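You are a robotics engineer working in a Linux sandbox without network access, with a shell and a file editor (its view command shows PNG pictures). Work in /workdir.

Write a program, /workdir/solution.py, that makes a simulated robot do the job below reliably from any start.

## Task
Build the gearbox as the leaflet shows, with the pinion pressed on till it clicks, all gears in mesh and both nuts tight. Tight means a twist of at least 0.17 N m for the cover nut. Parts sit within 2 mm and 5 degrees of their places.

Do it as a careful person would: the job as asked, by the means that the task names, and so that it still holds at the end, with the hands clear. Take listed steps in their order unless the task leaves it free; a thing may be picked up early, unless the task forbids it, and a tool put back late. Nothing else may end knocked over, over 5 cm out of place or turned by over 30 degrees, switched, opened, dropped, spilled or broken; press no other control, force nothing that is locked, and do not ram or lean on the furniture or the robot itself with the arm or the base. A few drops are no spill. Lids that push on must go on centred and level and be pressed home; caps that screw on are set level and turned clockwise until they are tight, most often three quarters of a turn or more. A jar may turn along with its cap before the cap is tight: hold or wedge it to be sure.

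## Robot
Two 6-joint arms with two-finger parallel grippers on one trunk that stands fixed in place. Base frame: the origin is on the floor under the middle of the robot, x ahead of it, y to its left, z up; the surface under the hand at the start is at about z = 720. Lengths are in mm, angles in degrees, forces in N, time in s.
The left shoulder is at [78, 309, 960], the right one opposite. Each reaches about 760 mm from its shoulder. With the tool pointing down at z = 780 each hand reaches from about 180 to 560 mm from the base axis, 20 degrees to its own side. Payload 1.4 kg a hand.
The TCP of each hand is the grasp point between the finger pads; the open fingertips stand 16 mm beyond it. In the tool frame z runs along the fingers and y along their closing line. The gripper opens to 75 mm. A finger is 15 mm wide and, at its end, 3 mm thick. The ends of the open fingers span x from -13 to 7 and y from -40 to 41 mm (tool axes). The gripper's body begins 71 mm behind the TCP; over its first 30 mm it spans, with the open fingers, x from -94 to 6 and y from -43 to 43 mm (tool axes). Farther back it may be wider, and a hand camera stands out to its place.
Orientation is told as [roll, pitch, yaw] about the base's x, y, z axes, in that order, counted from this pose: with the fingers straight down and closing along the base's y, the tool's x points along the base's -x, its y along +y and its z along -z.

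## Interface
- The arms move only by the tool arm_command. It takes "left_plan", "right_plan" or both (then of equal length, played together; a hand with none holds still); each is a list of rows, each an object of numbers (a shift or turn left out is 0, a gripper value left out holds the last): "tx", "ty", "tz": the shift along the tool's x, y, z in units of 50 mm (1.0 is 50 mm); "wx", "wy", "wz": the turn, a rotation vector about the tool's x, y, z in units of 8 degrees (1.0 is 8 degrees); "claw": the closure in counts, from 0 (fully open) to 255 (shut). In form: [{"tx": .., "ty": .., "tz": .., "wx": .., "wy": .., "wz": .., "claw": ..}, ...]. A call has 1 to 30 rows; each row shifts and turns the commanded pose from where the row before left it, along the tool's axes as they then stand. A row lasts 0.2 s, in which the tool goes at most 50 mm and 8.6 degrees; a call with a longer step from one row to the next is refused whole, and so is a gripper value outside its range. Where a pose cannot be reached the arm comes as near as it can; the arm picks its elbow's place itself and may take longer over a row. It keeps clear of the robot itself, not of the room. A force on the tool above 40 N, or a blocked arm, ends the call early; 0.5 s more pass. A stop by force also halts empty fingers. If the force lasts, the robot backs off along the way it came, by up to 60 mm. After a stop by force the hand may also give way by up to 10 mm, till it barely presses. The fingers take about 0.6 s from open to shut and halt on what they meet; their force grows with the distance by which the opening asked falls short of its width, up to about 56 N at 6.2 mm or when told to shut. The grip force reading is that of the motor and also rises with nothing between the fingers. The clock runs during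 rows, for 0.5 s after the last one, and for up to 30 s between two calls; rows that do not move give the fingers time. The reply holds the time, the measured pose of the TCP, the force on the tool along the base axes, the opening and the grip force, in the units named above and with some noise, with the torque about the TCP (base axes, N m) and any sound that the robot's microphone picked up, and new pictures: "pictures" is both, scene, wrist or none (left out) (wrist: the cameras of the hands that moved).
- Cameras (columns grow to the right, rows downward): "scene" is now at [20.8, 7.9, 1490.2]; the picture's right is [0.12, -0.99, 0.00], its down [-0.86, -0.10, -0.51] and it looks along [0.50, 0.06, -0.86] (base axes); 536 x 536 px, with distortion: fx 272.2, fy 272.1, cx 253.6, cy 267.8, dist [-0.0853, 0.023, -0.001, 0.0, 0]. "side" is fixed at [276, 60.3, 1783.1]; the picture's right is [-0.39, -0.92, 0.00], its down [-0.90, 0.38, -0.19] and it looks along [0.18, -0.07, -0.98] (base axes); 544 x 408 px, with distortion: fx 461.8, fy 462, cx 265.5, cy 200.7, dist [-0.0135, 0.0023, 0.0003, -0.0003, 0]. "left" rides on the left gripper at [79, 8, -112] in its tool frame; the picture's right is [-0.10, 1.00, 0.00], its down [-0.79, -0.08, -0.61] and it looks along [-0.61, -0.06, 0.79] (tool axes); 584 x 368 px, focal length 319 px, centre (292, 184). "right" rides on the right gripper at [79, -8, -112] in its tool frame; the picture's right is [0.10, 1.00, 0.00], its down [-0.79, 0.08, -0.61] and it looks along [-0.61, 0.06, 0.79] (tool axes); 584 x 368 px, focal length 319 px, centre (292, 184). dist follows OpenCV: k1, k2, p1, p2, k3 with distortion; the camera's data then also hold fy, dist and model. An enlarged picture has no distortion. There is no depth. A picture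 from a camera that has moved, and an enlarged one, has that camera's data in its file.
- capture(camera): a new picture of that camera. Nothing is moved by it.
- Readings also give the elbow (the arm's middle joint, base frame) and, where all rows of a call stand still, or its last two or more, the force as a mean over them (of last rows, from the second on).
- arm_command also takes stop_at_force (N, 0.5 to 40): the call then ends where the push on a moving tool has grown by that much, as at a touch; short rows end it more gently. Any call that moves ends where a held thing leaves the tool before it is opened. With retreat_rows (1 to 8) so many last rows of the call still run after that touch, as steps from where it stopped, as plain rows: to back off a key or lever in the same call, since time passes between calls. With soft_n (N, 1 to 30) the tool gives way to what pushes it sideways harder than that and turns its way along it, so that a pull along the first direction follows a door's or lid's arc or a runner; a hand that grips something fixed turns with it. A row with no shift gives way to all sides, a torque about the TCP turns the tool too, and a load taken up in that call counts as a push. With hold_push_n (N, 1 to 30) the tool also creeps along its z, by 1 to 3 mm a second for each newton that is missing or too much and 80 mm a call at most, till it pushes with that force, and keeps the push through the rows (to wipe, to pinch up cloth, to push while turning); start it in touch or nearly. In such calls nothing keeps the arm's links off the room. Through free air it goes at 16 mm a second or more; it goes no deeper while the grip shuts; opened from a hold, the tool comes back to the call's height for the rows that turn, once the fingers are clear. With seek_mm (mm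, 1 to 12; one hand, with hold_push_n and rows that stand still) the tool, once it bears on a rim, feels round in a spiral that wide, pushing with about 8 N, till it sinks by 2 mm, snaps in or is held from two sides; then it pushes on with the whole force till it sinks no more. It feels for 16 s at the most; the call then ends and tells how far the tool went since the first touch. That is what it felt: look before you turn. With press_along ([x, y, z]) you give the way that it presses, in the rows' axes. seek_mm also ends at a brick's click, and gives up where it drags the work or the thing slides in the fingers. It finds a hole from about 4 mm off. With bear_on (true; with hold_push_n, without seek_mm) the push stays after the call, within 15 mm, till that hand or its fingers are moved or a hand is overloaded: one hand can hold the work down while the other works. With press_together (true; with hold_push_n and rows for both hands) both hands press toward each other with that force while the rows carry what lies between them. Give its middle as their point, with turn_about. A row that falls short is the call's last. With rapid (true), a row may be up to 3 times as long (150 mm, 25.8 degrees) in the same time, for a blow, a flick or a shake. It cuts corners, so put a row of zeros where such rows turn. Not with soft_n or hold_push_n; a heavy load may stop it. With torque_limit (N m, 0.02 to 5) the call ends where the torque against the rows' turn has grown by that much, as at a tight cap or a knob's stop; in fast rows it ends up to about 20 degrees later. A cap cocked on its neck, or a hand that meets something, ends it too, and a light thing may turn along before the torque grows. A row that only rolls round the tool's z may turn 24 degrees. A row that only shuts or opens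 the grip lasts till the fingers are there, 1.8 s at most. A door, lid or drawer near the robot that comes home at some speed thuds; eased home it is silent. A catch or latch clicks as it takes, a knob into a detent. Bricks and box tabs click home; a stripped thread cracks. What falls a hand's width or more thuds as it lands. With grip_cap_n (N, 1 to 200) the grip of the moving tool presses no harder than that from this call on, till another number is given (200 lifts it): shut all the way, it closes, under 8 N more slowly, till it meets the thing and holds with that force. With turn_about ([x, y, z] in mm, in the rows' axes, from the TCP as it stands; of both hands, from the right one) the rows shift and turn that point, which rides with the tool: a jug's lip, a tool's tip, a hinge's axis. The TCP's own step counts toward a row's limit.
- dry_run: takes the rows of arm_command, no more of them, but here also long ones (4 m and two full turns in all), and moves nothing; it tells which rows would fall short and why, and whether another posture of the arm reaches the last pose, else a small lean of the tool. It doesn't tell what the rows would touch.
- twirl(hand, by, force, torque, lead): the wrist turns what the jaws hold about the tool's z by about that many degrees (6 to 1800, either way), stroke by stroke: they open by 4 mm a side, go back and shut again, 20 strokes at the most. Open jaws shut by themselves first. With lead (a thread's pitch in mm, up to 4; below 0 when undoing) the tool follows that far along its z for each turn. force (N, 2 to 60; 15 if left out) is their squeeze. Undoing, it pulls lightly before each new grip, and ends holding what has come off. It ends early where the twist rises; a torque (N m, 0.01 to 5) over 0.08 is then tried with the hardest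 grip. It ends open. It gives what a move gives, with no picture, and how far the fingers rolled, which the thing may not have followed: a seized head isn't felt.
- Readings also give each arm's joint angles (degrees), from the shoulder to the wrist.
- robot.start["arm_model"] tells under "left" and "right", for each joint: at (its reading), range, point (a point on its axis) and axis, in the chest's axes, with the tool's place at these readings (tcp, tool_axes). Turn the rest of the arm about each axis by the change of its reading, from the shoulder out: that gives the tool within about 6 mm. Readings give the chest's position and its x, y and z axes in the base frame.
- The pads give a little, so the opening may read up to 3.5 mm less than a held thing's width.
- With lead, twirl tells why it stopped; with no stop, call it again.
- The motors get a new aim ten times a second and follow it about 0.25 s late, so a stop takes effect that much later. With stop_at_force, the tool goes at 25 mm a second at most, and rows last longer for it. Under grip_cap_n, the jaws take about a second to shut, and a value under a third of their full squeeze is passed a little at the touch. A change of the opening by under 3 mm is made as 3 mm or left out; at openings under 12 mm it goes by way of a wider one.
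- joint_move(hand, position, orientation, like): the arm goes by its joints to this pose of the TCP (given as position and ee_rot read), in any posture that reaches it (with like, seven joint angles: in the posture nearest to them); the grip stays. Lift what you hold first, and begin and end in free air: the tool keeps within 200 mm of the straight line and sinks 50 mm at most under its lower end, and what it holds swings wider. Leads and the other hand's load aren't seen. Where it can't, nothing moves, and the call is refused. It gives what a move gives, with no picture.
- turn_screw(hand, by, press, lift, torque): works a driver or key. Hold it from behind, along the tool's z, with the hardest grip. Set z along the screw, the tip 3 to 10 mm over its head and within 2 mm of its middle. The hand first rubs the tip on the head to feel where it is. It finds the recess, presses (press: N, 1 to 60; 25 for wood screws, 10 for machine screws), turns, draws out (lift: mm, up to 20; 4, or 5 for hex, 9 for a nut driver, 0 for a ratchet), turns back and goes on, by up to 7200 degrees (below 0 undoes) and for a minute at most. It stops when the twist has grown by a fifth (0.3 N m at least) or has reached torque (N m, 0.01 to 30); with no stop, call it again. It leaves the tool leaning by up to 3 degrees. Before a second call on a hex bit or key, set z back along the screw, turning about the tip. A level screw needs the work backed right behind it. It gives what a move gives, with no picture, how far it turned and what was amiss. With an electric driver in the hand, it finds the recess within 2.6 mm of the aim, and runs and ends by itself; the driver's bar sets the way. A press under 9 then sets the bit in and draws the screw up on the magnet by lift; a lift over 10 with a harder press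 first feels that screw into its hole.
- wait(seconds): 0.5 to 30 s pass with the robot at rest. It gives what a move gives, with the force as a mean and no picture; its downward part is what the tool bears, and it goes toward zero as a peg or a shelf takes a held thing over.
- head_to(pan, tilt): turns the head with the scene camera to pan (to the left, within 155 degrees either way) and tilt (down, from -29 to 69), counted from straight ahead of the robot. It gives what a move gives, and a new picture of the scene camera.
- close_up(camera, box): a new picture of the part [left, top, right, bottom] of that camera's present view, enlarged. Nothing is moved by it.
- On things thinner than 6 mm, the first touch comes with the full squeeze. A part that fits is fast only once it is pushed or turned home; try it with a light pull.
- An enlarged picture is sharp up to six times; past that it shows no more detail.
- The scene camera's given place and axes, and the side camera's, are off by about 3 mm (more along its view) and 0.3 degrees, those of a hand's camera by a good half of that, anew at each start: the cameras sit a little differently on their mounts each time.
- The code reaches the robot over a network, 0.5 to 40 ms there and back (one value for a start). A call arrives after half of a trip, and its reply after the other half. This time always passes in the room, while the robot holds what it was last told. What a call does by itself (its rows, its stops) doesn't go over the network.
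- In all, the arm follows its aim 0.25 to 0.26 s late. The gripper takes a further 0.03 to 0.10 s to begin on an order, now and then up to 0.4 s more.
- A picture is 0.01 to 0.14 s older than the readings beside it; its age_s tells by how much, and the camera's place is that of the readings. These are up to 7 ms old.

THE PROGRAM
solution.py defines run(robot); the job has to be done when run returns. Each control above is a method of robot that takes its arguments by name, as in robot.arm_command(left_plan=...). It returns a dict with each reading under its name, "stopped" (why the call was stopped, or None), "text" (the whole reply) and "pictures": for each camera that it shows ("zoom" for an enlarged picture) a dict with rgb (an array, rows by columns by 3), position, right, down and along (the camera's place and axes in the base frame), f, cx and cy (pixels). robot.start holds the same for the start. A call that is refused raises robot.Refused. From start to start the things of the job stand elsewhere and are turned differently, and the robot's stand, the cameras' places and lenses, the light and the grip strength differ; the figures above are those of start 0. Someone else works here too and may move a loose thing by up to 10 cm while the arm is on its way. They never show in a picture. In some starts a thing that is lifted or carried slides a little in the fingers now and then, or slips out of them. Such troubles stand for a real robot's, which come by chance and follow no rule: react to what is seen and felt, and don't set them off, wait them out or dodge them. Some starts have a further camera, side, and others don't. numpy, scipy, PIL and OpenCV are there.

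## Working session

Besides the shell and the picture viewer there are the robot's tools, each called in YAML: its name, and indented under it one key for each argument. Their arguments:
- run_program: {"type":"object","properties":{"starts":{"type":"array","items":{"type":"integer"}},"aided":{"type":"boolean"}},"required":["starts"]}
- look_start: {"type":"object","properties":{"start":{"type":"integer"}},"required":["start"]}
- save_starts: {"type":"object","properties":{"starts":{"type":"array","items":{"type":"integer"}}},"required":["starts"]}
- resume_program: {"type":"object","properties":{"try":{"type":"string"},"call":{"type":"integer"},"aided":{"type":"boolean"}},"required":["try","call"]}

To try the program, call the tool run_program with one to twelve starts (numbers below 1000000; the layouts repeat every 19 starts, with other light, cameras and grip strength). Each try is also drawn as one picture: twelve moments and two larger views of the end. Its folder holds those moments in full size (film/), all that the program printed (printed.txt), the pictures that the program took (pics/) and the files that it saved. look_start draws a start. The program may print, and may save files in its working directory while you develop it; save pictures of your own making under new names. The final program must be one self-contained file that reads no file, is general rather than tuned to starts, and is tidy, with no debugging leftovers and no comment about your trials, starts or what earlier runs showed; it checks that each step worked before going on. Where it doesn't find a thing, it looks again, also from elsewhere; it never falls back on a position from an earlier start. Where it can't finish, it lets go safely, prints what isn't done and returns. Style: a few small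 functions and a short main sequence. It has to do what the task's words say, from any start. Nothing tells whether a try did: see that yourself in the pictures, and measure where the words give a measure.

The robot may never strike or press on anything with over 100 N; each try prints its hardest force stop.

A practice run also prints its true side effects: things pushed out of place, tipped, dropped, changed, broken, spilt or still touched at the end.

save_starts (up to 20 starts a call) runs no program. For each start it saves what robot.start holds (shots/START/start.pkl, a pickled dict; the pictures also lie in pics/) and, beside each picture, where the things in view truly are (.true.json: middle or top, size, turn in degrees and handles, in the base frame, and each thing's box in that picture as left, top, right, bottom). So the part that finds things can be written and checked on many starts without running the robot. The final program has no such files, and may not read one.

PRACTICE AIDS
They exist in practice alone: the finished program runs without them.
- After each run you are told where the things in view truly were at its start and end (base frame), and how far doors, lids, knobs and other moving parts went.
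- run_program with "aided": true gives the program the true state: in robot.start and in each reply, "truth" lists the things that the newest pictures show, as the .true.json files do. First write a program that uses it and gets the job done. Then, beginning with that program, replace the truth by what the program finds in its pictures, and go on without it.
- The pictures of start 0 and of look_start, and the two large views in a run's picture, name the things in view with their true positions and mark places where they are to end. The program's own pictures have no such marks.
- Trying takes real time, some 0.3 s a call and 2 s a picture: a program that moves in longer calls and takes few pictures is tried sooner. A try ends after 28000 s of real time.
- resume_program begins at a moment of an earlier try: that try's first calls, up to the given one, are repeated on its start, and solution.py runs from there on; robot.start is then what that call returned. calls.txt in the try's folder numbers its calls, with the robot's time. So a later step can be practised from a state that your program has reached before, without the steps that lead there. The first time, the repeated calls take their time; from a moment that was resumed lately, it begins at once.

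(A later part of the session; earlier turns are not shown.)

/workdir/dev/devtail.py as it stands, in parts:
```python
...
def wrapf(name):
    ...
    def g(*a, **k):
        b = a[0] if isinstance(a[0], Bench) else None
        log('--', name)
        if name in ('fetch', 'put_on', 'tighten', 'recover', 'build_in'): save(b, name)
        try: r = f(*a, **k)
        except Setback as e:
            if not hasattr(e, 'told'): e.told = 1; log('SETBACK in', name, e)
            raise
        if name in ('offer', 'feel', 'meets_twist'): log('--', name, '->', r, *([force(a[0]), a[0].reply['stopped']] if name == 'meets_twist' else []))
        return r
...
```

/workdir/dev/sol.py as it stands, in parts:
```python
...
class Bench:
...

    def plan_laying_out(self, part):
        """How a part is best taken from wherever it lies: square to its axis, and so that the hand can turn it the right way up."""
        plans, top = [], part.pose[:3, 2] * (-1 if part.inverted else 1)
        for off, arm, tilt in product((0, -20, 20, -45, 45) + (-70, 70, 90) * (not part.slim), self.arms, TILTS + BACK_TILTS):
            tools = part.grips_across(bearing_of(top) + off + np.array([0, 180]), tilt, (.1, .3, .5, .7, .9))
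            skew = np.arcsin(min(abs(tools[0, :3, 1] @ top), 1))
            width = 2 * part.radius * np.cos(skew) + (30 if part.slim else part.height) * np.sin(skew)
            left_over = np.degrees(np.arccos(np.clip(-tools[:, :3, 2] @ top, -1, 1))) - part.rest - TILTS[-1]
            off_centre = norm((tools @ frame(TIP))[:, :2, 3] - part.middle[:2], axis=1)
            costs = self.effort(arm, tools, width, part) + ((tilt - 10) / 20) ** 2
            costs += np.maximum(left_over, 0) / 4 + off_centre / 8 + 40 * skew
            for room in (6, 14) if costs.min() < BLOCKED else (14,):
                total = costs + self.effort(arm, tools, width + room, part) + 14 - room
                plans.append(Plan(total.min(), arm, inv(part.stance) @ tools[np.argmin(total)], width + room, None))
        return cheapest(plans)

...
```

run_program:
  starts: [8,13,16,18,14]
  aided: true

```text
start 8: the program ran to its end; ended at 1177 s after 616 calls; force stops 0; side effects: none; picture: runs/037_start8/film.png
truly, at the start (base frame, mm): gear axle middle [272.0, 190.0, 772.0], turned -90.0 degrees; gear axle middle [272.0, 145.0, 772.0], turned -90.0 degrees; gear axle middle [272.0, 100.0, 772.0], turned -90.0 degrees; white gear middle [372.0, -85.0, 748.0], turned -90.0 degrees; yellow gear middle [452.0, 345.0, 748.0], turned -90.0 degrees; red gear middle [367.0, 280.0, 748.0], turned -90.0 degrees; blue output gear middle [457.0, -165.0, 769.0], turned -90.0 degrees; cover pillar middle [352.0, 352.0, 760.0], turned -90.0 degrees; cover pillar middle [352.0, -172.0, 760.0], turned -90.0 degrees; bearing cover middle [262.0, -85.0, 752.0], turned -90.0 degrees; motor pinion middle [462.0, 260.0, 746.0], turned -90.0 degrees; cover nut middle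 [262.0, 345.0, 746.0], turned -90.0 degrees; cover nut middle [262.0, 285.0, 746.0], turned -90.0 degrees; motor spindle middle [397.0, 162.0, 779.0], turned to 0.0 degrees (shut 0.0, open 360.0); motor housing middle [397.0, 90.0, 784.0], turned -90.0 degrees; grey work board middle [357.0, 90.0, 739.0], turned -90.0 degrees
truly, at the end (base frame, mm): gear axle middle [397.0, 132.0, 793.0], turned -62.0 degrees; gear axle middle [397.0, 100.0, 793.0], turned 39.0 degrees; gear axle middle [397.0, 67.0, 793.0], turned -118.0 degrees; white gear middle [372.0, -85.0, 748.0], turned -90.0 degrees; yellow gear middle [452.0, 345.0, 748.0], turned -90.0 degrees; red gear middle [367.0, 280.0, 748.0], turned -90.0 degrees; blue output gear middle [457.0, -165.0, 769.0], turned -90.0 degrees; cover pillar middle [352.0, 352.0, 760.0], turned -90.0 degrees; cover pillar middle [352.0, -172.0, 760.0], turned -87.0 degrees; bearing cover middle [262.0, -85.0, 752.0], turned -90.0 degrees; motor pinion middle [396.0, 163.0, 781.0], turned -102.0 degrees; cover nut middle [262.0, 345.0, 746.0], turned -90.0 degrees; cover nut middle [262.0, 285.0, 746.0], turned -90.0 degrees; motor housing middle [397.0, 91.0, 784.0], turned -90.0 degrees; grey work board middle [357.0, 90.0, 739.0], turned -90.0 degrees
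truly, parts that move: motor spindle turns from 0 (shut) to 360 (open) degrees: 0 at the start, -1 to 2.6 on the way, -1 at the end
Setback with the pinion: the pinion is no longer in the fingers.
Setback with the pinion: the pinion is no longer in the fingers.
Setback with the pinion: the pinion does not get fast.
Setback with the axle: the axle is no longer in the fingers.
Setback with the axle: the axle is no longer in the fingers.
Setback with the axle: the axle is no longer in the fingers.
Setback with the axle: the axle is not where it was.

start 13: the program ran to its end; ended at 732 s after 371 calls; force stops 0; side effects: none; picture: runs/037_start13/film.png
truly, at the start (base frame, mm): gear axle middle [272.0, 190.0, 772.0], turned -90.0 degrees; gear axle middle [272.0, 145.0, 772.0], turned -90.0 degrees; gear axle middle [272.0, 100.0, 772.0], turned -90.0 degrees; white gear middle [372.0, -85.0, 748.0], turned -90.0 degrees; yellow gear middle [452.0, 345.0, 748.0], turned -90.0 degrees; red gear middle [367.0, 280.0, 748.0], turned -90.0 degrees; blue output gear middle [457.0, -165.0, 769.0], turned -90.0 degrees; cover pillar middle [352.0, 352.0, 760.0], turned -90.0 degrees; cover pillar middle [352.0, -172.0, 760.0], turned -90.0 degrees; bearing cover middle [262.0, -85.0, 752.0], turned -90.0 degrees; motor pinion middle [462.0, 260.0, 746.0], turned -90.0 degrees; cover nut middle [262.0, 345.0, 746.0], turned -90.0 degrees; cover nut middle [262.0, 285.0, 746.0], turned -90.0 degrees; motor spindle middle [397.0, 162.0, 779.0], turned to 0.0 degrees (shut 0.0, open 360.0); motor housing middle [397.0, 90.0, 784.0], turned -90.0 degrees; grey work board middle [357.0, 90.0, 739.0], turned -90.0 degrees
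truly, at the end (base frame, mm): gear axle middle [398.0, 132.0, 793.0], turned 5.0 degrees; gear axle middle [398.0, 100.0, 793.0], turned 45.0 degrees; gear axle middle [397.0, 67.0, 793.0], turned -20.0 degrees; white gear middle [372.0, -85.0, 748.0], turned -90.0 degrees; yellow gear middle [452.0, 345.0, 748.0], turned -90.0 degrees; red gear middle [367.0, 280.0, 748.0], turned -90.0 degrees; blue output gear middle [457.0, -165.0, 769.0], turned -90.0 degrees; cover pillar middle [352.0, 352.0, 760.0], turned -90.0 degrees; cover pillar middle [352.0, -172.0, 760.0], turned -90.0 degrees; bearing cover middle [262.0, -85.0, 752.0], turned -90.0 degrees; motor pinion middle [397.0, 162.0, 781.0], turned -74.0 degrees; cover nut middle [262.0, 345.0, 746.0], turned -90.0 degrees; cover nut middle [262.0, 285.0, 746.0], turned -90.0 degrees; motor housing middle [397.0, 90.0, 784.0], turned -90.0 degrees; grey work board middle [357.0, 90.0, 739.0], turned -90.0 degrees
truly, parts that move: motor spindle turns from 0 (shut) to 360 (open) degrees: 0 at the start, -1.4 to 38.2 on the way, 38.2 at the end
Setback with the pinion: the pinion is no longer in the fingers.
Setback with the pinion: the pinion is no longer in the fingers.
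Setback with the pinion: the pinion does not get fast.
Setback with the pinion: the pinion is no longer in the fingers.
Setback with the axle: the axle is no longer in the fingers.
Setback with the axle: the axle is no longer in the fingers.
Setback with the axle: the axle is no longer in the fingers.

start 16: the program ran to its end; ended at 765 s after 372 calls; force stops 0; side effects: none; picture: runs/037_start16/film.png
truly, at the start (base frame, mm): gear axle middle [322.0, 140.0, 772.0], turned -90.0 degrees; gear axle middle [322.0, 95.0, 772.0], turned -90.0 degrees; gear axle middle [322.0, 50.0, 772.0], turned -90.0 degrees; white gear middle [422.0, -135.0, 748.0], turned -90.0 degrees; yellow gear middle [502.0, 295.0, 748.0], turned -90.0 degrees; red gear middle [417.0, 230.0, 748.0], turned -90.0 degrees; blue output gear middle [507.0, -215.0, 769.0], turned -90.0 degrees; cover pillar middle [402.0, 302.0, 760.0], turned -90.0 degrees; cover pillar middle [402.0, -222.0, 760.0], turned -90.0 degrees; bearing cover middle [312.0, -135.0, 752.0], turned -90.0 degrees; motor pinion middle [512.0, 210.0, 746.0], turned -90.0 degrees; cover nut middle [312.0, 295.0, 746.0], turned -90.0 degrees; cover nut middle [312.0, 235.0, 746.0], turned -90.0 degrees; motor spindle middle [447.0, 112.0, 779.0], turned to 0.0 degrees (shut 0.0, open 360.0); motor housing middle [447.0, 40.0, 784.0], turned -90.0 degrees; grey work board middle [407.0, 40.0, 739.0], turned -90.0 degrees
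truly, at the end (base frame, mm): gear axle middle [447.0, 82.0, 793.0], turned -117.0 degrees; gear axle middle [447.0, 50.0, 793.0], turned -106.0 degrees; gear axle middle [447.0, 17.0, 793.0], turned 163.0 degrees; white gear middle [422.0, -135.0, 748.0], turned -90.0 degrees; yellow gear middle [502.0, 295.0, 748.0], turned -90.0 degrees; red gear middle [417.0, 230.0, 748.0], turned -90.0 degrees; blue output gear middle [507.0, -215.0, 769.0], turned -90.0 degrees; cover pillar middle [402.0, 302.0, 760.0], turned -90.0 degrees; cover pillar middle [402.0, -222.0, 760.0], turned -90.0 degrees; bearing cover middle [312.0, -135.0, 752.0], turned -90.0 degrees; motor pinion middle [447.0, 112.0, 781.0], turned -123.0 degrees; cover nut middle [312.0, 295.0, 746.0], turned -90.0 degrees; cover nut middle [312.0, 235.0, 746.0], turned -90.0 degrees
truly, parts that move: motor spindle turns from 0 (shut) to 360 (open) degrees: 0 at the start, -1.4 to 0.3 on the way, 0.3 at the end
Setback with the pinion: the pinion is no longer in the fingers.
Setback with the pinion: the pinion is no longer in the fingers.
Setback with the pinion: the pinion does not get fast.
Setback with the axle: the axle is no longer in the fingers.
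Setback with the axle: the axle is no longer in the fingers.
Setback with the axle: the axle is no longer in the fingers.

start 18: the program ran to its end; ended at 3085 s after 1465 calls; force stops 0; side effects: none; picture: runs/037_start18/film.png
truly, at the start (base frame, mm): gear axle middle [422.0, 140.0, 772.0], turned -90.0 degrees; gear axle middle [422.0, 95.0, 772.0], turned -90.0 degrees; gear axle middle [422.0, 50.0, 772.0], turned -90.0 degrees; white gear middle [522.0, -135.0, 748.0], turned -90.0 degrees; yellow gear middle [602.0, 295.0, 748.0], turned -90.0 degrees; red gear middle [517.0, 230.0, 748.0], turned -90.0 degrees; blue output gear middle [607.0, -215.0, 769.0], turned -90.0 degrees; cover pillar middle [502.0, 302.0, 760.0], turned -90.0 degrees; cover pillar middle [502.0, -222.0, 760.0], turned -90.0 degrees; bearing cover middle [412.0, -135.0, 752.0], turned -90.0 degrees; motor pinion middle [612.0, 210.0, 746.0], turned -90.0 degrees; cover nut middle [412.0, 295.0, 746.0], turned -90.0 degrees; cover nut middle [412.0, 235.0, 746.0], turned -90.0 degrees; grey work board middle [507.0, 40.0, 739.0], turned -90.0 degrees; motor housing middle [547.0, 40.0, 784.0], turned -90.0 degrees; motor spindle middle [547.0, 112.0, 779.0], turned to 0.0 degrees (shut 0.0, open 360.0)
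truly, at the end (base frame, mm): gear axle middle [547.0, 88.0, 800.0], turned 67.0 degrees; gear axle middle [470.0, 64.0, 743.0], turned 29.0 degrees; gear axle middle [478.0, 62.0, 743.0], turned -151.0 degrees; white gear middle [522.0, -135.0, 748.0], turned -90.0 degrees; yellow gear middle [602.0, 295.0, 748.0], turned -90.0 degrees; red gear middle [517.0, 230.0, 748.0], turned -90.0 degrees; blue output gear middle [607.0, -215.0, 769.0], turned -90.0 degrees; cover pillar middle [502.0, 302.0, 760.0], turned -90.0 degrees; cover pillar middle [502.0, -222.0, 760.0], turned -90.0 degrees; bearing cover middle [412.0, -135.0, 752.0], turned -90.0 degrees; motor pinion middle [489.0, -76.0, 750.0], turned 88.0 degrees; cover nut middle [412.0, 295.0, 746.0], turned -90.0 degrees; cover nut middle [412.0, 235.0, 746.0], turned -90.0 degrees
truly, parts that move: motor spindle turns from 0 (shut) to 360 (open) degrees: 0 at the start, -4.3 to 8.2 on the way, -4.3 at the end
Setback with the pinion: the pinion is no longer in the fingers.
Setback with the pinion: the pinion is no longer in the fingers.
Setback with the pinion: the pinion is not where it was.
Setback with the pinion: the pinion is not where it was.
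Setback with the pinion: no hand can bring the pinion to its place.
Setback with the pinion: the pinion is not where it was.
Setback with the pinion: no hand can bring the pinion to its place.
Setback with the pinion: no hand can bring the pinion to its place.
Setback with the pinion: the pinion is not where it was.
Setback with the pinion: the pinion is not where it was.
GAVE UP the pinion could not be built in
Setback with the axle: the axle is no longer in the fingers.
Setback with the axle: the axle does not find its hole.
Setback with the axle: the axle does not find its hole.
Setback with the axle: the axle does not go down.
Setback with the axle: the hand camera cannot make out the board.
Setback with the axle: the axle is no longer in the fingers.
Setback with the axle: the axle does not go down.
Setback with the axle: the axle does not go down.
Setback with the axle: the axle does not go down.
Setback with the axle: the axle does not go down.
Setback with the axle: the axle does not go down.
Setback with the axle: the axle is not where it was.
Setback with the axle: the axle does not go down.
Setback with the axle: the axle does not go down.
Setback with the axle: the axle does not go down.
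GAVE UP the axle could not be built in
Setback with the axle: the axle is not where it was.
Setback with the axle: the axle is not where it was.
Setback with the axle: the axle is not where it was.
Setback with the axle: the axle is not where it was.
Setback with the axle: the axle is no longer in the fingers.
Setback with the axle: the fingers missed the axle.
Setback with the axle: the fingers missed the axle.
Setback with the axle: the fingers missed the axle.
Setback with the axle: the fingers missed the axle.
Setback with the axle: the fingers missed the axle.
GAVE UP the axle could not be built in

start 14: the program ran to its end; ended at 1087 s after 484 calls; force stops 0; side effects: none; picture: runs/037_start14/film.png
truly, at the start (base frame, mm): gear axle middle [272.0, 90.0, 772.0], turned -90.0 degrees; gear axle middle [272.0, 45.0, 772.0], turned -90.0 degrees; gear axle middle [272.0, 0.0, 772.0], turned -90.0 degrees; white gear middle [372.0, -185.0, 748.0], turned -90.0 degrees; yellow gear middle [452.0, 245.0, 748.0], turned -90.0 degrees; red gear middle [367.0, 180.0, 748.0], turned -90.0 degrees; blue output gear middle [457.0, -265.0, 769.0], turned -90.0 degrees; cover pillar middle [352.0, 252.0, 760.0], turned -90.0 degrees; cover pillar middle [352.0, -272.0, 760.0], turned -90.0 degrees; bearing cover middle [262.0, -185.0, 752.0], turned -90.0 degrees; motor pinion middle [462.0, 160.0, 746.0], turned -90.0 degrees; cover nut middle [262.0, 245.0, 746.0], turned -90.0 degrees; cover nut middle [262.0, 185.0, 746.0], turned -90.0 degrees; motor spindle middle [397.0, 62.0, 779.0], turned to 0.0 degrees (shut 0.0, open 360.0); motor housing middle [397.0, -10.0, 784.0], turned -90.0 degrees; grey work board middle [357.0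, -10.0, 739.0], turned -90.0 degrees
truly, at the end (base frame, mm): gear axle middle [397.0, 32.0, 793.0], turned -77.0 degrees; gear axle middle [486.0, 20.0, 743.0], turned -78.0 degrees; gear axle middle [397.0, -34.0, 793.0], turned -90.0 degrees; white gear middle [372.0, -185.0, 748.0], turned -90.0 degrees; yellow gear middle [452.0, 245.0, 748.0], turned -90.0 degrees; red gear middle [367.0, 180.0, 748.0], turned -90.0 degrees; blue output gear middle [457.0, -265.0, 769.0], turned -90.0 degrees; cover pillar middle [352.0, 252.0, 760.0], turned -90.0 degrees; cover pillar middle [352.0, -272.0, 760.0], turned -90.0 degrees; bearing cover middle [262.0, -185.0, 752.0], turned -90.0 degrees; motor pinion middle [397.0, 62.0, 781.0], turned -19.0 degrees; cover nut middle [262.0, 245.0, 746.0], turned -90.0 degrees; cover nut middle [262.0, 185.0, 746.0], turned -90.0 degrees
truly, parts that move: motor spindle turns from 0 (shut) to 360 (open) degrees: 0 at the start, -0.6 to 0.6 on the way, 0.6 at the end
Setback with the pinion: the pinion is not where it was.
Setback with the pinion: the pinion is no longer in the fingers.
Setback with the pinion: the pinion is no longer in the fingers.
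Setback with the pinion: the pinion does not get fast.
Setback with the axle: the axle is no longer in the fingers.
Setback with the axle: the axle is no longer in the fingers.
Setback with the axle: no hand can bring the axle to its place.
Setback with the axle: no hand can bring the axle to its place.
Setback with the axle: no hand can bring the axle to its place.
Setback with the axle: no hand can bring the axle to its place.
Setback with the axle: no hand can bring the axle to its place.
Setback with the axle: no hand can bring the axle to its place.
Setback with the axle: no hand can bring the axle to its place.
Setback with the axle: no hand can bring the axle to its place.
Setback with the axle: no hand can bring the axle to its place.
GAVE UP the axle could not be built in
Setback with the axle: the axle is no longer in the fingers.
```

```bash
cd /workdir/runs; f() { grep -E "^(DROP|SETB|=====|GAVE)|fallen|NOT THERE" $1/dev.log | sed 's/  */ /g; s/SETBACK in/!/; s/=====/=/; s/plan_laying_out/out/; s/ pinion//; s/ axle//; s/ at \[[^]]*\]//; s/ axis \[[^]]*\]//; s/heading/h/; s/refind q\([0-9.]*\) \[[^]]*\]/refind q\1/; s/\([0-9]\)\.[0-9]*\([] ,)]\)/\1\2/g' | cut -c1-120; }; f 037_start18 | awk '/GAVE/{g++} g<1' | head -52 | tr '\n' ';'; echo; echo; f 037_start14 | grep -B4 -A2 -m1 "no hand can"
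```

```text
= plan cost 4 left tilt 30 h -10 open 35 lean 0 ;DROPPING 12 14;! put_on the is no longer in the fingers; refind q0 False NOT THERE; fallen q0 [ 8 80 40 ] lean 2 true (8, 80, 34, -152, 5);= plan cost 7 left tilt 25 h -30 open 35 lean 2 ;DROPPING 8 10;! put_on the is no longer in the fingers; refind q0 False NOT THERE; fallen q0 [-37 54 39] lean 57 true (-58, -123, -4, 88, 90);= plan cost inf left tilt 37 h -136 open 35 lean 57 ;= out cost 14 left tilt 25 h -1 open 35 lean 57 ; refind q0 mid [-37 54 39] (-58, -123, -4, 88, 90) NOT THERE;! pick the is not where it was; fallen q0 [-38 57 41] lean 57 true (-58, -123, -4, 88, 90); fallen q-0 [-29 83 10 ] lean 90 true (-58, -123, -4, 88, 90); fallen q0 [ 1 54 43] lean 57 true (-58, -123, -4, 88, 90); fallen q0 [-37 2 32] lean 57 true (-58, -123, -4, 88, 90); fallen q0 [-9 16 50] lean 88 true (-58, -123, -4, 88, 90);= plan cost inf left tilt 36 h -136 open 35 lean 57 ;= out cost 10 left tilt 18 h -1 open 35 lean 57 ; refind q0 mid [-38 57 41] (-58, -123, -4, 88, 90) NOT THERE;! pick the is not where it was; fallen q0 [-34 57 35] lean 57 true (-58, -123, -4, 88, 90); fallen q0 [-32 91 21] lean 58 true (-58, -123, -4, 88, 90);= plan cost inf left tilt 37 h -137 open 35 lean 58 ;= out cost 260 left tilt 40 h -2 open 35 lean 58 ;! fetch no hand can bring the to its place; fallen q0 [-32 89 21] lean 57 true (-58, -123, -4, 88, 90); fallen q0 [-36 55 39] lean 57 true (-58, -123, -4, 88, 90);= plan cost inf left tilt 36 h -137 open 35 lean 57 ;= out cost 15 left tilt 25 h -1 open 35 lean 57 ; refind q0 mid [-36 55 39] (-58, -123, -4, 88, 90) NOT THERE;! pick the is not where it was; fallen q0 [-34 57 35] lean 56 true (-58, -123, -4, 88, 90); fallen q0 [-32 89 21] lean 57 true (-58, -123, -4, 88, 90);= plan cost inf left tilt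 36 h -136 open 35 lean 57 ;= out cost 265 left tilt 40 h -2 open 35 lean 57 ;! fetch no hand can bring the to its place; fallen q0 [-32 89 21] lean 57 true (-58, -123, -4, 88, 90);= plan cost inf left tilt 36 h -137 open 35 lean 57 ;= out cost 268 left tilt 40 h -2 open 35 lean 57 ;! fetch no hand can bring the to its place; fallen q0 [-32 89 21] lean 57 true (-58, -123, -4, 88, 90); fallen q0 [-35 58 36] lean 57 true (-58, -123, -4, 88, 90); fallen q0 [ 3 48 44 ] lean 90 true (-58, -123, -4, 88, 90); fallen q0 [ 0 12 39 ] lean 0 true (-58, -123, -4, 88, 90); fallen q-0 [-37 2 33] lean 59 true (-58, -123, -4, 88, 90);= plan cost inf left tilt 36 h -136 open 35 lean 57 ;= out cost 21 left tilt 30 h -1 open 35 lean 57 ; refind q0 mid [-35 58 36] (-58, -123, -4, 88, 90) NOT THERE;! pick the is not where it was;

 refind q0 NOT THERE
 fallen q0 [90 28 -0] lean 90 true (89, 30, -1, -78, 90)
= plan cost 224 right tilt 35 h 12 open 20 lean 90 
= out cost 225 right tilt 25 h 12 open 20 lean 90 
! fetch no hand can bring the to its place
 fallen q0 [91 28 -0] lean 90 true (89, 30, -1, -78, 90)
= plan cost 225 right tilt 40 h 12 open 20 lean 90 
```

```bash
cd /workdir/dev; wc -l src/*.py; cat mk.sh; cat src/a_geometry.py src/b_vision.py
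```

```text
  242 src/a_geometry.py
  171 src/b_vision.py
  263 src/c_arm.py
  489 src/d_bench.py
  307 src/e_steps.py
   64 src/f_main.py
 1536 total
#!/bin/bash
# mk.sh [tail]: builds dev/sol.py (clean) and solution.py (clean + dev tail)
cd /workdir/dev
cat src/[a-z]_*.py > sol.py
if [ -n "$1" ]; then cat sol.py devtail.py "$1" > ../solution.py; else cp sol.py ../solution.py; fi
python3 -m py_compile ../solution.py
"""Builds the leaflet's gearbox with two soft arms that are guided by their hand cameras.

Poses are 4 x 4 matrices (mm, degrees) in the work frame, which lies on the mat under the middle of the housing.
"""
from collections import namedtuple
from itertools import product

import cv2
import numpy as np
from numpy.linalg import inv, norm
from scipy.ndimage import gaussian_filter1d
from scipy.spatial.transform import Rotation


class Setback(Exception):
    """A step did not work and may be tried again."""


# ---------------------------------------------------------------- poses

UP = np.array([0, 0, 1.])


def frame(origin, axes=np.eye(3)):
    pose = np.eye(4)
    pose[:3, :3], pose[:3, 3] = axes, origin
    return pose


def twist(d):
    """Pose from a shift and a rotation vector."""
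    return frame(d[:3], Rotation.from_rotvec(d[3:], degrees=True).as_matrix())


def untwist(pose):
    return np.concatenate([pose[..., :3, 3], Rotation.from_matrix(pose[..., :3, :3]).as_rotvec(degrees=True)], -1)


def gap(pose, goal):
    """The shift and the turn that lead from a pose to a goal, along the axes in which both are given."""
    return np.concatenate([(goal - pose)[..., :3, 3], untwist(goal @ inv(pose))[..., 3:]], -1)


def upright(x=0, y=0, z=0, yaw=0):
    return twist([x, y, z, 0, 0, yaw])


def raised(pose, height):
    return upright(z=height) @ pose


def turned(pose, point, axis):
    """The pose, turned about a point in the shortest way that lays its z along the axis."""
    way = np.cross(pose[:3, 2], axis)
    return twist([*point, *np.degrees(np.arctan2(norm(way), pose[:3, 2] @ axis)) * unit(way)]) @ frame(-point) @ pose


def yaw_of(pose):
    return np.degrees(np.arctan2(pose[1, 0] - pose[0, 1], pose[0, 0] + pose[1, 1]))


def lean_of(pose):
    return np.degrees(np.arccos(np.clip(pose[..., 2, 2], -1, 1)))


def bearing_of(way):
    return np.degrees(np.arctan2(way[..., 1], way[..., 0]))


def wrap(angle, period=360):
    return (angle + period / 2) % period - period / 2


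def apply(pose, points):
    return np.asarray(points, float) @ pose[:3, :3].T + pose[:3, 3]


def unit(v):
    return v / np.maximum(norm(v, axis=-1, keepdims=True), 1e-9)


# ---------------------------------------------------------------- models of the things

# A tint is the mix of red, green and blue in which a face is brighter than what lies round it.
LIGHT, WARM = np.ones(3) / 3, np.array([1, 0, -1.])
RED, CRIMSON, YELLOW, BLUE = np.array([[1, -.3, -.2], [1, -1.5, 0], [.6, .4, -.7], [-.7, 0, 1]])
STEP, EITHER, RIDGE = range(3)      # kinds of edge: brighter inside, brighter on either side, a thin line
SHANK = 3                           # a rod of which only the flanks show

Solid = namedtuple('Solid', 'x y half_x half_y corner bottom top tint kind teeth', defaults=[STEP, 0])


def rod(radius, bottom, top, tint, x=0, y=0, kind=STEP):
    return Solid(x, y, radius, radius, radius, bottom, top, tint, kind)


def cog(teeth, bottom, top, tint):
    return rod(.75 * teeth + 1.5, bottom, top, tint)._replace(teeth=teeth)


def toothless(solid):
    return rod(solid.corner - 1.5, solid.bottom, solid.top, solid.tint) if solid.teeth else solid


def hole(radius, level, tint, y=0):
    return rod(radius, level, level, -tint, y=y)


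def compound(teeth, tint):
    return [cog(teeth, 0, 6, tint), cog(12, 6, 17, tint), hole(3.1, 17, tint), hole(3.1, 0, tint)]


class Body:
    """A rigid thing made of upright solids; its pose is None till it has been seen."""

    def __init__(self, name, solids, pose=None, lines=np.zeros((0, 10))):
        self.name, self.solids, self.pose, self.lines = name, solids, pose, lines
        self.sizes = np.array([s[:7] for s in solids], float)
        self.height = self.sizes[:, 6].max()
        self.radius = self.sizes[:, 2:4].max()
        self.round = self.sizes[0, 2] == self.sizes[0, 3]
        self.centre = np.array([0, 0, self.sizes[0, 5:].mean()])

    @property
    def middle(self):
        return apply(self.pose, self.centre)

    def outside(self, flat):
        """Distance of points (..., solid, 2) from the footprint of each solid."""
        q = np.abs(flat - self.sizes[:, :2]) - self.sizes[:, 2:4] + self.sizes[:, 4:5]
        return norm(np.maximum(q, 0), axis=-1) + np.minimum(q.max(-1), 0) - self.sizes[:, 4]

    def distance(self, points):
        """Distance of work-frame points from each solid and the space under it (..., solid)."""
        local = apply(inv(self.pose), points)[..., None, :]
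        aside, above = self.outside(local[..., :2]), local[..., 2] - self.sizes[:, 6]
        return np.where(above > 0, np.hypot(np.maximum(aside, 0), above), np.maximum(aside, above))

    def covers(self, points, eye):
        """Which solid hides which point from the eye (point, solid); all in the body's own frame."""
        start, ray = points[:, None], (eye - points)[:, None]
        rise = np.where(np.abs(ray[..., 2]) < 1e-6, 1e-6, ray[..., 2])
        ends = (self.sizes[:, 5] + .2 - start[..., 2]) / rise, (self.sizes[:, 6] - .2 - start[..., 2]) / rise
        near, far = np.clip(np.minimum(*ends), 0, 1), np.clip(np.maximum(*ends), 0, 1)
        closest = ((self.sizes[:, :2] - start[..., :2]) * ray[..., :2]).sum(-1) / ((ray[..., :2] ** 2).sum(-1) + 1e-9)
        along = np.stack([near, (near + far) / 2, far, np.clip(closest, near, far)])
        inside = self.outside(start[..., :2] + along[..., None] * ray[..., :2]).min(0) < .4
        return inside & (far > near) & (self.sizes[:, 6] > self.sizes[:, 5])


def strokes(a, b, tint, kind, step):
    """Cuts the segments a-b into marks: rows of point, half length, tint and kind, with the inside on the left."""
    count = np.maximum(1, np.round(norm(b - a, axis=1) / step)).astype(int)
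    i = np.repeat(np.arange(len(count)), count)
    share = (np.arange(len(i)) - np.repeat(np.cumsum(count) - count, count) + .5) / count[i]
    span = (b - a)[i]
    return np.c_[a[i] + share[:, None] * span, .4 * span / count[i, None],
                 np.broadcast_to(tint, a.shape)[i], np.broadcast_to(kind, count.shape)[i]]


def outline(solid):
    """Corners of a solid's footprint, anticlockwise."""
    if solid.teeth:
        radius = np.tile(solid.corner - np.array([3.3, 1.6, .2, .2, 1.6, 3.3]), solid.teeth)
        first = 0 if solid.teeth == 12 else .5          # unturned, a small gear has a tooth on +y and a wheel a gap
        angle = np.repeat((np.arange(solid.teeth) + first) * 2 * np.pi / solid.teeth + np.pi / 2, 6)
        angle += np.tile([-.95, -.9, -.3, .3, .9, .95], solid.teeth) / radius
        return np.c_[radius * np.cos(angle), radius * np.sin(angle)]
    count = 24 if solid.corner > 4 else 16 if solid.corner else 4
    angle = (np.arange(count) + .5) * 2 * np.pi / count
    way = np.c_[np.cos(angle), np.sin(angle)]
    reach = np.array(solid[2:4]) - solid.corner
    return solid[:2] + np.sign(way) * reach + way * solid.corner / np.cos(np.pi / count)


def skin(solid):
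    """Points all over a solid."""
    flat = outline(solid._replace(teeth=0))
    rings = [np.c_[flat * share, np.full(len(flat), z)] for share in np.arange(1, 0, -5 / solid.half_x)
             for z in np.linspace(solid.bottom, solid.top, 2 + int((solid.top - solid.bottom) / 8))]
    return np.vstack([strokes(ring, np.roll(ring, -1, 0), solid.tint, STEP, 6)[:, :3] for ring in rings])


def moved(pose, marks):
    return np.c_[apply(pose, marks[:, :3]), marks[:, 3:6] @ pose[:3, :3].T, marks[:, 6:]]


def edges(solid, eye, step):
    """Marks along the rims of a solid and down its two flanks, as the eye sees them."""
    if eye[2] < solid.bottom:
        flip = twist([2 * solid.x, 0, solid.bottom + solid.top, 0, 180, 0])
        return moved(flip, edges(solid, apply(flip, eye), step))
    flat = outline(solid)
    a, low = (np.c_[flat, np.full(len(flat), z)] for z in (solid.top, solid.bottom))
    b = np.roll(a, -1, 0)
    front = np.cross(eye - a, b - a)[:, 2] > 0
    down, up = front & ~np.roll(front, 1), ~front & np.roll(front, 1)
    flanks = np.r_[a[down], low[up]], np.r_[low[down], a[up]]
    if solid.kind == SHANK:
        return strokes(*flanks, solid.tint, EITHER, step / 3)
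    shown = front | (eye[2] > solid.top) | (solid.top == solid.bottom)
    marks = [strokes(a[shown], b[shown], solid.tint, np.where(front[shown] & (solid.top > solid.bottom), EITHER, solid.kind), step)]
    if solid.top - solid.bottom > 3 and not solid.teeth:
        marks.append(strokes(*flanks, solid.tint, solid.kind, step / 2))
        if solid.half_x == solid.half_y == solid.corner and solid.bottom < 5:
            marks.append(strokes(low[front], np.roll(low, -1, 0)[front], solid.tint, EITHER, step))
    return np.vstack(marks)


def pin(radius, bottom, top, y=0):
    """A steel pin with tapered ends."""
    return [rod(radius * .63, bottom, top, LIGHT, y=y, kind=EITHER), rod(radius, bottom + 3, top - 3, LIGHT, y=y, kind=SHANK)]


SPINDLE, BUSHES, STUDS = 72, (41.6, 9.7, -23.7, -58.6), (97, -99)       # y on the housing
TABLE, DECK, LID, STUD_TOP = -20, 33.8, 80, 88                          # heights over the mat
BUSH_TOPS = 35.6, 42.6, 49.6, 56.6
RACK_HOLES = [(-125, y, 3) for y in (100, 55, 10)]

MAT = Solid(-40, 0, 161, 306, 8, -.3, -.3, -WARM)
HOUSING = [Solid(0, 0, 31, 112, 6, 0, DECK, -LIGHT), rod(13, DECK, 34.3, LIGHT, y=SPINDLE),
           rod(2, 36, 44.5, LIGHT, y=SPINDLE, kind=SHANK),
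           *[rod(6.3, DECK, top, WARM, y=y) for y, top in zip(BUSHES, BUSH_TOPS)],
           *[solid for y in STUDS for solid in pin(2.8, DECK - 3, STUD_TOP, y)]]
FIXTURES = [*[Solid(x, 0, 4.8, 80.7, 0, 0, 9.7, WARM) for x in (-36.8, 36.8)],
            *[Solid(0, y, 22.4, 5, 0, 0, 9.7, WARM) for y in (-117.7, 117.7)],
            *[Solid(-135, y, 24, 5, 0, 0, 7, WARM) for y in (-246, -104)],
            *[rod(2.5, 0, 12, WARM, -45, y) for y in (-262, 262)],
            Solid(-125, 54.8, 13.2, 64.7, 0, 0, 17.5, WARM), Solid(60, -255, 14.7, 14.7, 0, 0, 17.5, WARM)]
GRID = strokes(np.array([[x, -300, .15] for x in np.arange(-190.3, 111, 50)] + [[-190, y, .15] for y in range(-300, 301, 50)]),
               np.array([[x, 300, .15] for x in np.arange(-190.3, 111, 50)] + [[110, y, .15] for y in range(-300, 301, 50)]),
               LIGHT, RIDGE, 10)

PINION = [cog(12, 0, 12, YELLOW), hole(2, 12, YELLOW), hole(2, 0, YELLOW)]
AXLE = pin(3, 0, 58)
OUTPUT = [cog(34, 16, 22, BLUE), rod(9, 22, 31.3, BLUE), *pin(3, 0, 54)]
PILLAR = [rod(7, 0, 41, LIGHT, kind=EITHER), hole(3.3, 40.2, LIGHT)]
COVER = [Solid(0, 0, 17, 112, 6, 0, 5, LIGHT), *[Solid(x, 0, 1, 75, 0, 5, 10, LIGHT) for x in (-16, 16)],
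         rod(8.8, 5, 5, -WARM, y=BUSHES[3]), *[hole(3.4, 5, LIGHT, y) for y in STUDS + BUSHES]]
NUT = [rod(11.5, 2.2, 12, CRIMSON), hole(2.8, 12, LIGHT)]


# ---------------------------------------------------------------- fitting models to pictures

Fit = namedtuple('Fit', 'pose quality spread')


def camera_pose(picture):
    axes = np.array([picture['right'], picture['down'], picture['along']]).T
    return frame(picture['position'], Rotation.from_matrix(axes).as_matrix())


class Sight:
    """A picture with the pose of its camera and a mask of what the robot's own hand hides."""

    def __init__(self, picture, camera, hand=()):
        self.image, self.camera = picture['rgb'].astype(np.float32), camera
        self.focal, self.centre = picture['f'], np.array([picture['cx'], picture['cy']]) - .5
        self.free, self.changed = np.zeros((2, *self.image.shape[:2]), np.uint8)
        self.free[3:-3, 3:-3] = 1
        for corners in hand:
            hull = cv2.convexHull(np.int32(self.pixels(corners)))
            cv2.fillConvexPoly(self.free, hull, 0)
            cv2.polylines(self.free, [hull], True, 0, 3)

    def pixels(self, points):
        seen = apply(inv(self.camera), points)
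        return seen[..., :2] / np.maximum(seen[..., 2:], 1) * self.focal + self.centre

    def sample(self, layer, points):
        column, row = np.moveaxis(np.clip(np.rint(self.pixels(points)), 0, np.array(self.free.shape[::-1]) - 1), -1, 0)
        return layer[row.astype(int), column.astype(int)]

    def shows(self, points, bodies):
        """Which points are in the picture and not behind one of the bodies."""
        shown = self.sample(self.free, points) > 0
        for body in bodies:
            back = inv(body.pose)
            shown[shown] = ~body.covers(apply(back, points[shown]), apply(back, self.camera[:3, 3])).any(1)
        return shown

    def marks(self, body, others, step=8):
        """The body's marks that can be seen from here, in the work frame."""
        own_eye = apply(inv(body.pose), self.camera[:3, 3])
        groups = [edges(solid, own_eye, step) for solid in body.solids] + [body.lines]
        owner = np.repeat(np.arange(len(groups)), [len(g) for g in groups])
        marks = np.vstack(groups)
        hidden = (body.covers(marks[:, :3], own_eye) & (owner[:, None] != np.arange(len(body.solids)))).any(1)
        marks = moved(body.pose, marks[~hidden])
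        return marks[self.shows(marks[:, :3], [other for other in others if other is not body])]

    def profiles(self, marks, pivot, reach):
        """Edge strength across each mark within reach pixels, and how a twist at the pivot shifts the mark."""
        at = self.pixels(marks[:, :3])
        half = self.pixels(marks[:, :3] + marks[:, 3:6]) - at
        normal = unit(half)[:, ::-1] * [-1, 1]
        across = at[:, None] + np.arange(-reach - 2, reach + 3)[:, None] * normal[:, None]
        colour = np.mean([cv2.remap(self.image, np.float32(across + w * half[:, None]), None, cv2.INTER_LINEAR,
                                    borderMode=cv2.BORDER_REPLICATE) for w in np.linspace(-1, 1, 5)], 0)
        v = gaussian_filter1d(np.einsum('nkc,nc->nk', colour, marks[:, 6:9]), .6, axis=1)
        light = gaussian_filter1d(colour.mean(2), 2, axis=1)[:, 2:-2] + 15
        step = (v[:, 1:-3] - v[:, 3:-1]) / light / .12
        ridge = (2 * v[:, 2:-2] - v[:, :-4] - v[:, 4:] - .5 * np.abs(v[:, :-4] - v[:, 4:])) / light / .04
        strength = np.choose(marks[:, 9:].astype(int), [step, 1.5 * np.abs(step), ridge])
        seen = apply(inv(self.camera), marks[:, :3])
        slope = np.c_[normal, -(normal * seen[:, :2]).sum(1) / seen[:, 2]] * self.focal / seen[:, 2:]
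        slope = slope @ (inv(self.camera) @ pivot)[:3, :3]
        return strength, np.c_[slope, np.radians(np.cross(apply(inv(pivot), marks[:, :3]), slope))]

    def fit(self, marks, pivot, doubt, rough=False):
        return fit_views([(self, marks)], pivot, doubt, rough)

    def changes(self, before):
        """Marks what looks otherwise than in an earlier picture of the same view; returns the line of sight of each patch."""
        now, then = (np.log(cv2.GaussianBlur(sight.image, (0, 0), 1) + 15) for sight in (self, before))
        now, near = now - np.median(now - then, (0, 1)), np.ones((3, 3))
        changed = np.uint8(norm(now - np.clip(now, cv2.erode(then, near), cv2.dilate(then, near)), axis=2) > .22)
        changed = cv2.morphologyEx(changed, cv2.MORPH_CLOSE, np.ones((7, 7)))
        self.changed = cv2.dilate(changed, np.ones((5, 5)))
        stats, middles = cv2.connectedComponentsWithStats(changed)[2:]
        rays = unit(np.c_[middles - self.centre, np.full(len(middles), self.focal)]) @ self.camera[:3, :3].T
        return rays[1:][stats[1:, cv2.CC_STAT_AREA] > 50]

    def contrast(self, solids, spots, reach, count):
        """How well the top rims of the solids stand out when they are put at each spot (x, y, z, yaw)."""
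        marks = np.vstack([edges(s._replace(bottom=s.top), 1000 * UP, 4 * reach) for s in solids])
        marks = marks[np.random.default_rng(0).permutation(len(marks))[:count]]
        outward = reach * unit(marks[:, [4, 3, 5]] * [1, -1, 0])
        pairs = np.stack([marks[:, :3] - outward, marks[:, :3] + outward])
        scale = self.focal / norm(spots[:, :3].mean(0) - self.camera[:3, 3])
        soft = cv2.GaussianBlur(self.image, (0, 0), max(.5, reach * scale / 2))
        scores = []
        for some in np.array_split(spots, len(spots) // 5000 + 1):
            flat = (pairs[..., 0] + 1j * pairs[..., 1]) * np.exp(1j * np.radians(some[:, 3]))[:, None, None]
            points = np.stack(np.broadcast_arrays(flat.real, flat.imag, pairs[..., 2]), -1) + some[:, None, None, :3]
            colour = self.sample(soft, points)
            step = ((colour[:, 0] - colour[:, 1]) * marks[:, 6:9]).sum(2) / (colour.mean((1, 3)) + 15)
            scores.append((np.tanh(step / .25) * self.sample(self.free, points[:, 0])).mean(1))
        return np.concatenate(scores)

    def find(self, body, spots, pitch, others, doubt, tries):
        """The best fit of the body near the most promising spots, which lie pitch apart, or near its last pose."""
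        flats, toothed = [s for s in body.solids if s.top == s.bottom != 0], [s for s in body.solids if s.teeth]
        score = self.contrast([toothless(body.solids[0])] + flats, spots, max(pitch, 2), 40)
        chosen = [] if body.pose is None else [np.r_[body.pose[:3, 3], yaw_of(body.pose)]]
        for _ in range(tries):
            chosen.append(spots[np.argmax(score)])
            score[(norm(spots[:, :3] - chosen[-1][:3], axis=1) < 3 * pitch) & (np.abs(wrap(spots[:, 3] - chosen[-1][3])) < 20)] = -1
        best, model = Fit(None, 0, None), Body(body.name, body.solids, lines=body.lines)
        for spot in chosen:
            if toothed:
                near = lattice(spot[:3], 1.5, .75, np.arange(0, 180, 1.5))
                spot = near[np.argmax(self.contrast(toothed, near, .7, 100))]
            model.pose = upright(*spot)
            for rough in (not toothed, False):
                fit = self.fit(self.marks(model, others), model.pose, doubt, rough)
                model.pose = fit.pose @ model.pose
            if fit.quality > best.quality:
                best = fit._replace(pose=model.pose)
        return best


def joint_profiles(views, pivot, reach, motion=np.eye(4)):
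    return [np.vstack(all_views) for all_views in zip(*(sight.profiles(moved(motion, marks), pivot, reach) for sight, marks in views))]


def rough_twist(views, pivot, doubt):
    """Evolves a population of twists toward the one that lays most marks on edges."""
    spread = np.median(norm(joint_profiles(views, pivot, 1)[1] * doubt, axis=1))
    reach = int(np.clip(3.5 * spread, 6, 90))
    strength, slope = joint_profiles(views, pivot, reach)
    rng = np.random.default_rng(len(slope))
    crowd = rng.normal(size=(1500, 6)) * doubt
    for generation in range(10):
        soft = gaussian_filter1d(np.clip(strength - .3, 0, 1), max(.8, spread / 4 * .7 ** generation), axis=1)
        soft = np.sqrt(soft + .02 * soft.max())
        soft[:, [0, -1]] = soft.mean(1, keepdims=True)
        score = soft[np.arange(len(slope)), np.clip(np.rint(crowd @ slope.T).astype(int) + reach, 0, 2 * reach)].sum(1)
        best = crowd[np.argsort(.02 * ((crowd / doubt) ** 2).sum(1) - score / (score.std() + 1e-9))[:40]]
        a, b, c = best[rng.integers(40, size=(3, 500))]
        crowd = np.vstack([best, a + .5 * (b - c)])
    return best[0]


def fit_views(views, pivot, doubt, rough):
    """The motion that lays the marks of each view (sight, marks) on its edges; doubt is its expected size in the pivot's axes."""
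    doubt = np.maximum(doubt, 1e-3)
    if min(len(marks) for _, marks in views) < 8:
        return Fit(np.eye(4), 0, doubt)
    total = rough_twist(views, pivot, doubt) if rough else np.zeros(6)
    for reach in (4, 3, 2, 2):
        strength, slope = joint_profiles(views, pivot, reach + 1, pivot @ twist(total) @ inv(pivot))
        rows, steps, inner = np.arange(len(slope)), np.arange(-reach, reach + 1), strength[:, 1:-1]
        peaks = np.clip(inner, 0, 4) * (inner >= strength[:, :-2]) * (inner >= strength[:, 2:])
        i = np.argmax(peaks * np.exp(-.5 * (steps / reach) ** 2), 1)
        before, peak, after = (strength[rows, i + k] for k in range(3))
        offset = steps[i] + np.clip(.5 * (after - before) / np.maximum(2 * peak - before - after, 1e-6), -.5, .5)
        trust, change = np.clip(peaks[rows, i] - .25, 0, 1), np.zeros(6)
        for scale in (reach / 2, reach / 3, max(reach / 5, .5)):
            weighted = slope.T * 2 * trust / (1 + ((offset - slope @ change) / scale) ** 2) ** 2
            information = weighted @ slope + np.diag(doubt ** -2)
            change = np.linalg.solve(information, weighted @ offset - total / doubt ** 2)
        total = total + change
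    quality = np.mean(np.minimum(3 * trust, 1) * np.exp(-(offset - slope @ change) ** 2))
    return Fit(pivot @ twist(total) @ inv(pivot), quality, np.sqrt(np.diag(inv(information))))


def lattice(centre, reach, pitch, yaws=(0,)):
    """Spots (x, y, z, yaw) round a centre."""
    x, y = (c + np.arange(-r, r + 1e-6, pitch) for c, r in zip(centre, np.broadcast_to(reach, 2)))
    return np.stack(np.meshgrid(x, y, centre[2], yaws), -1).reshape(-1, 4)
```

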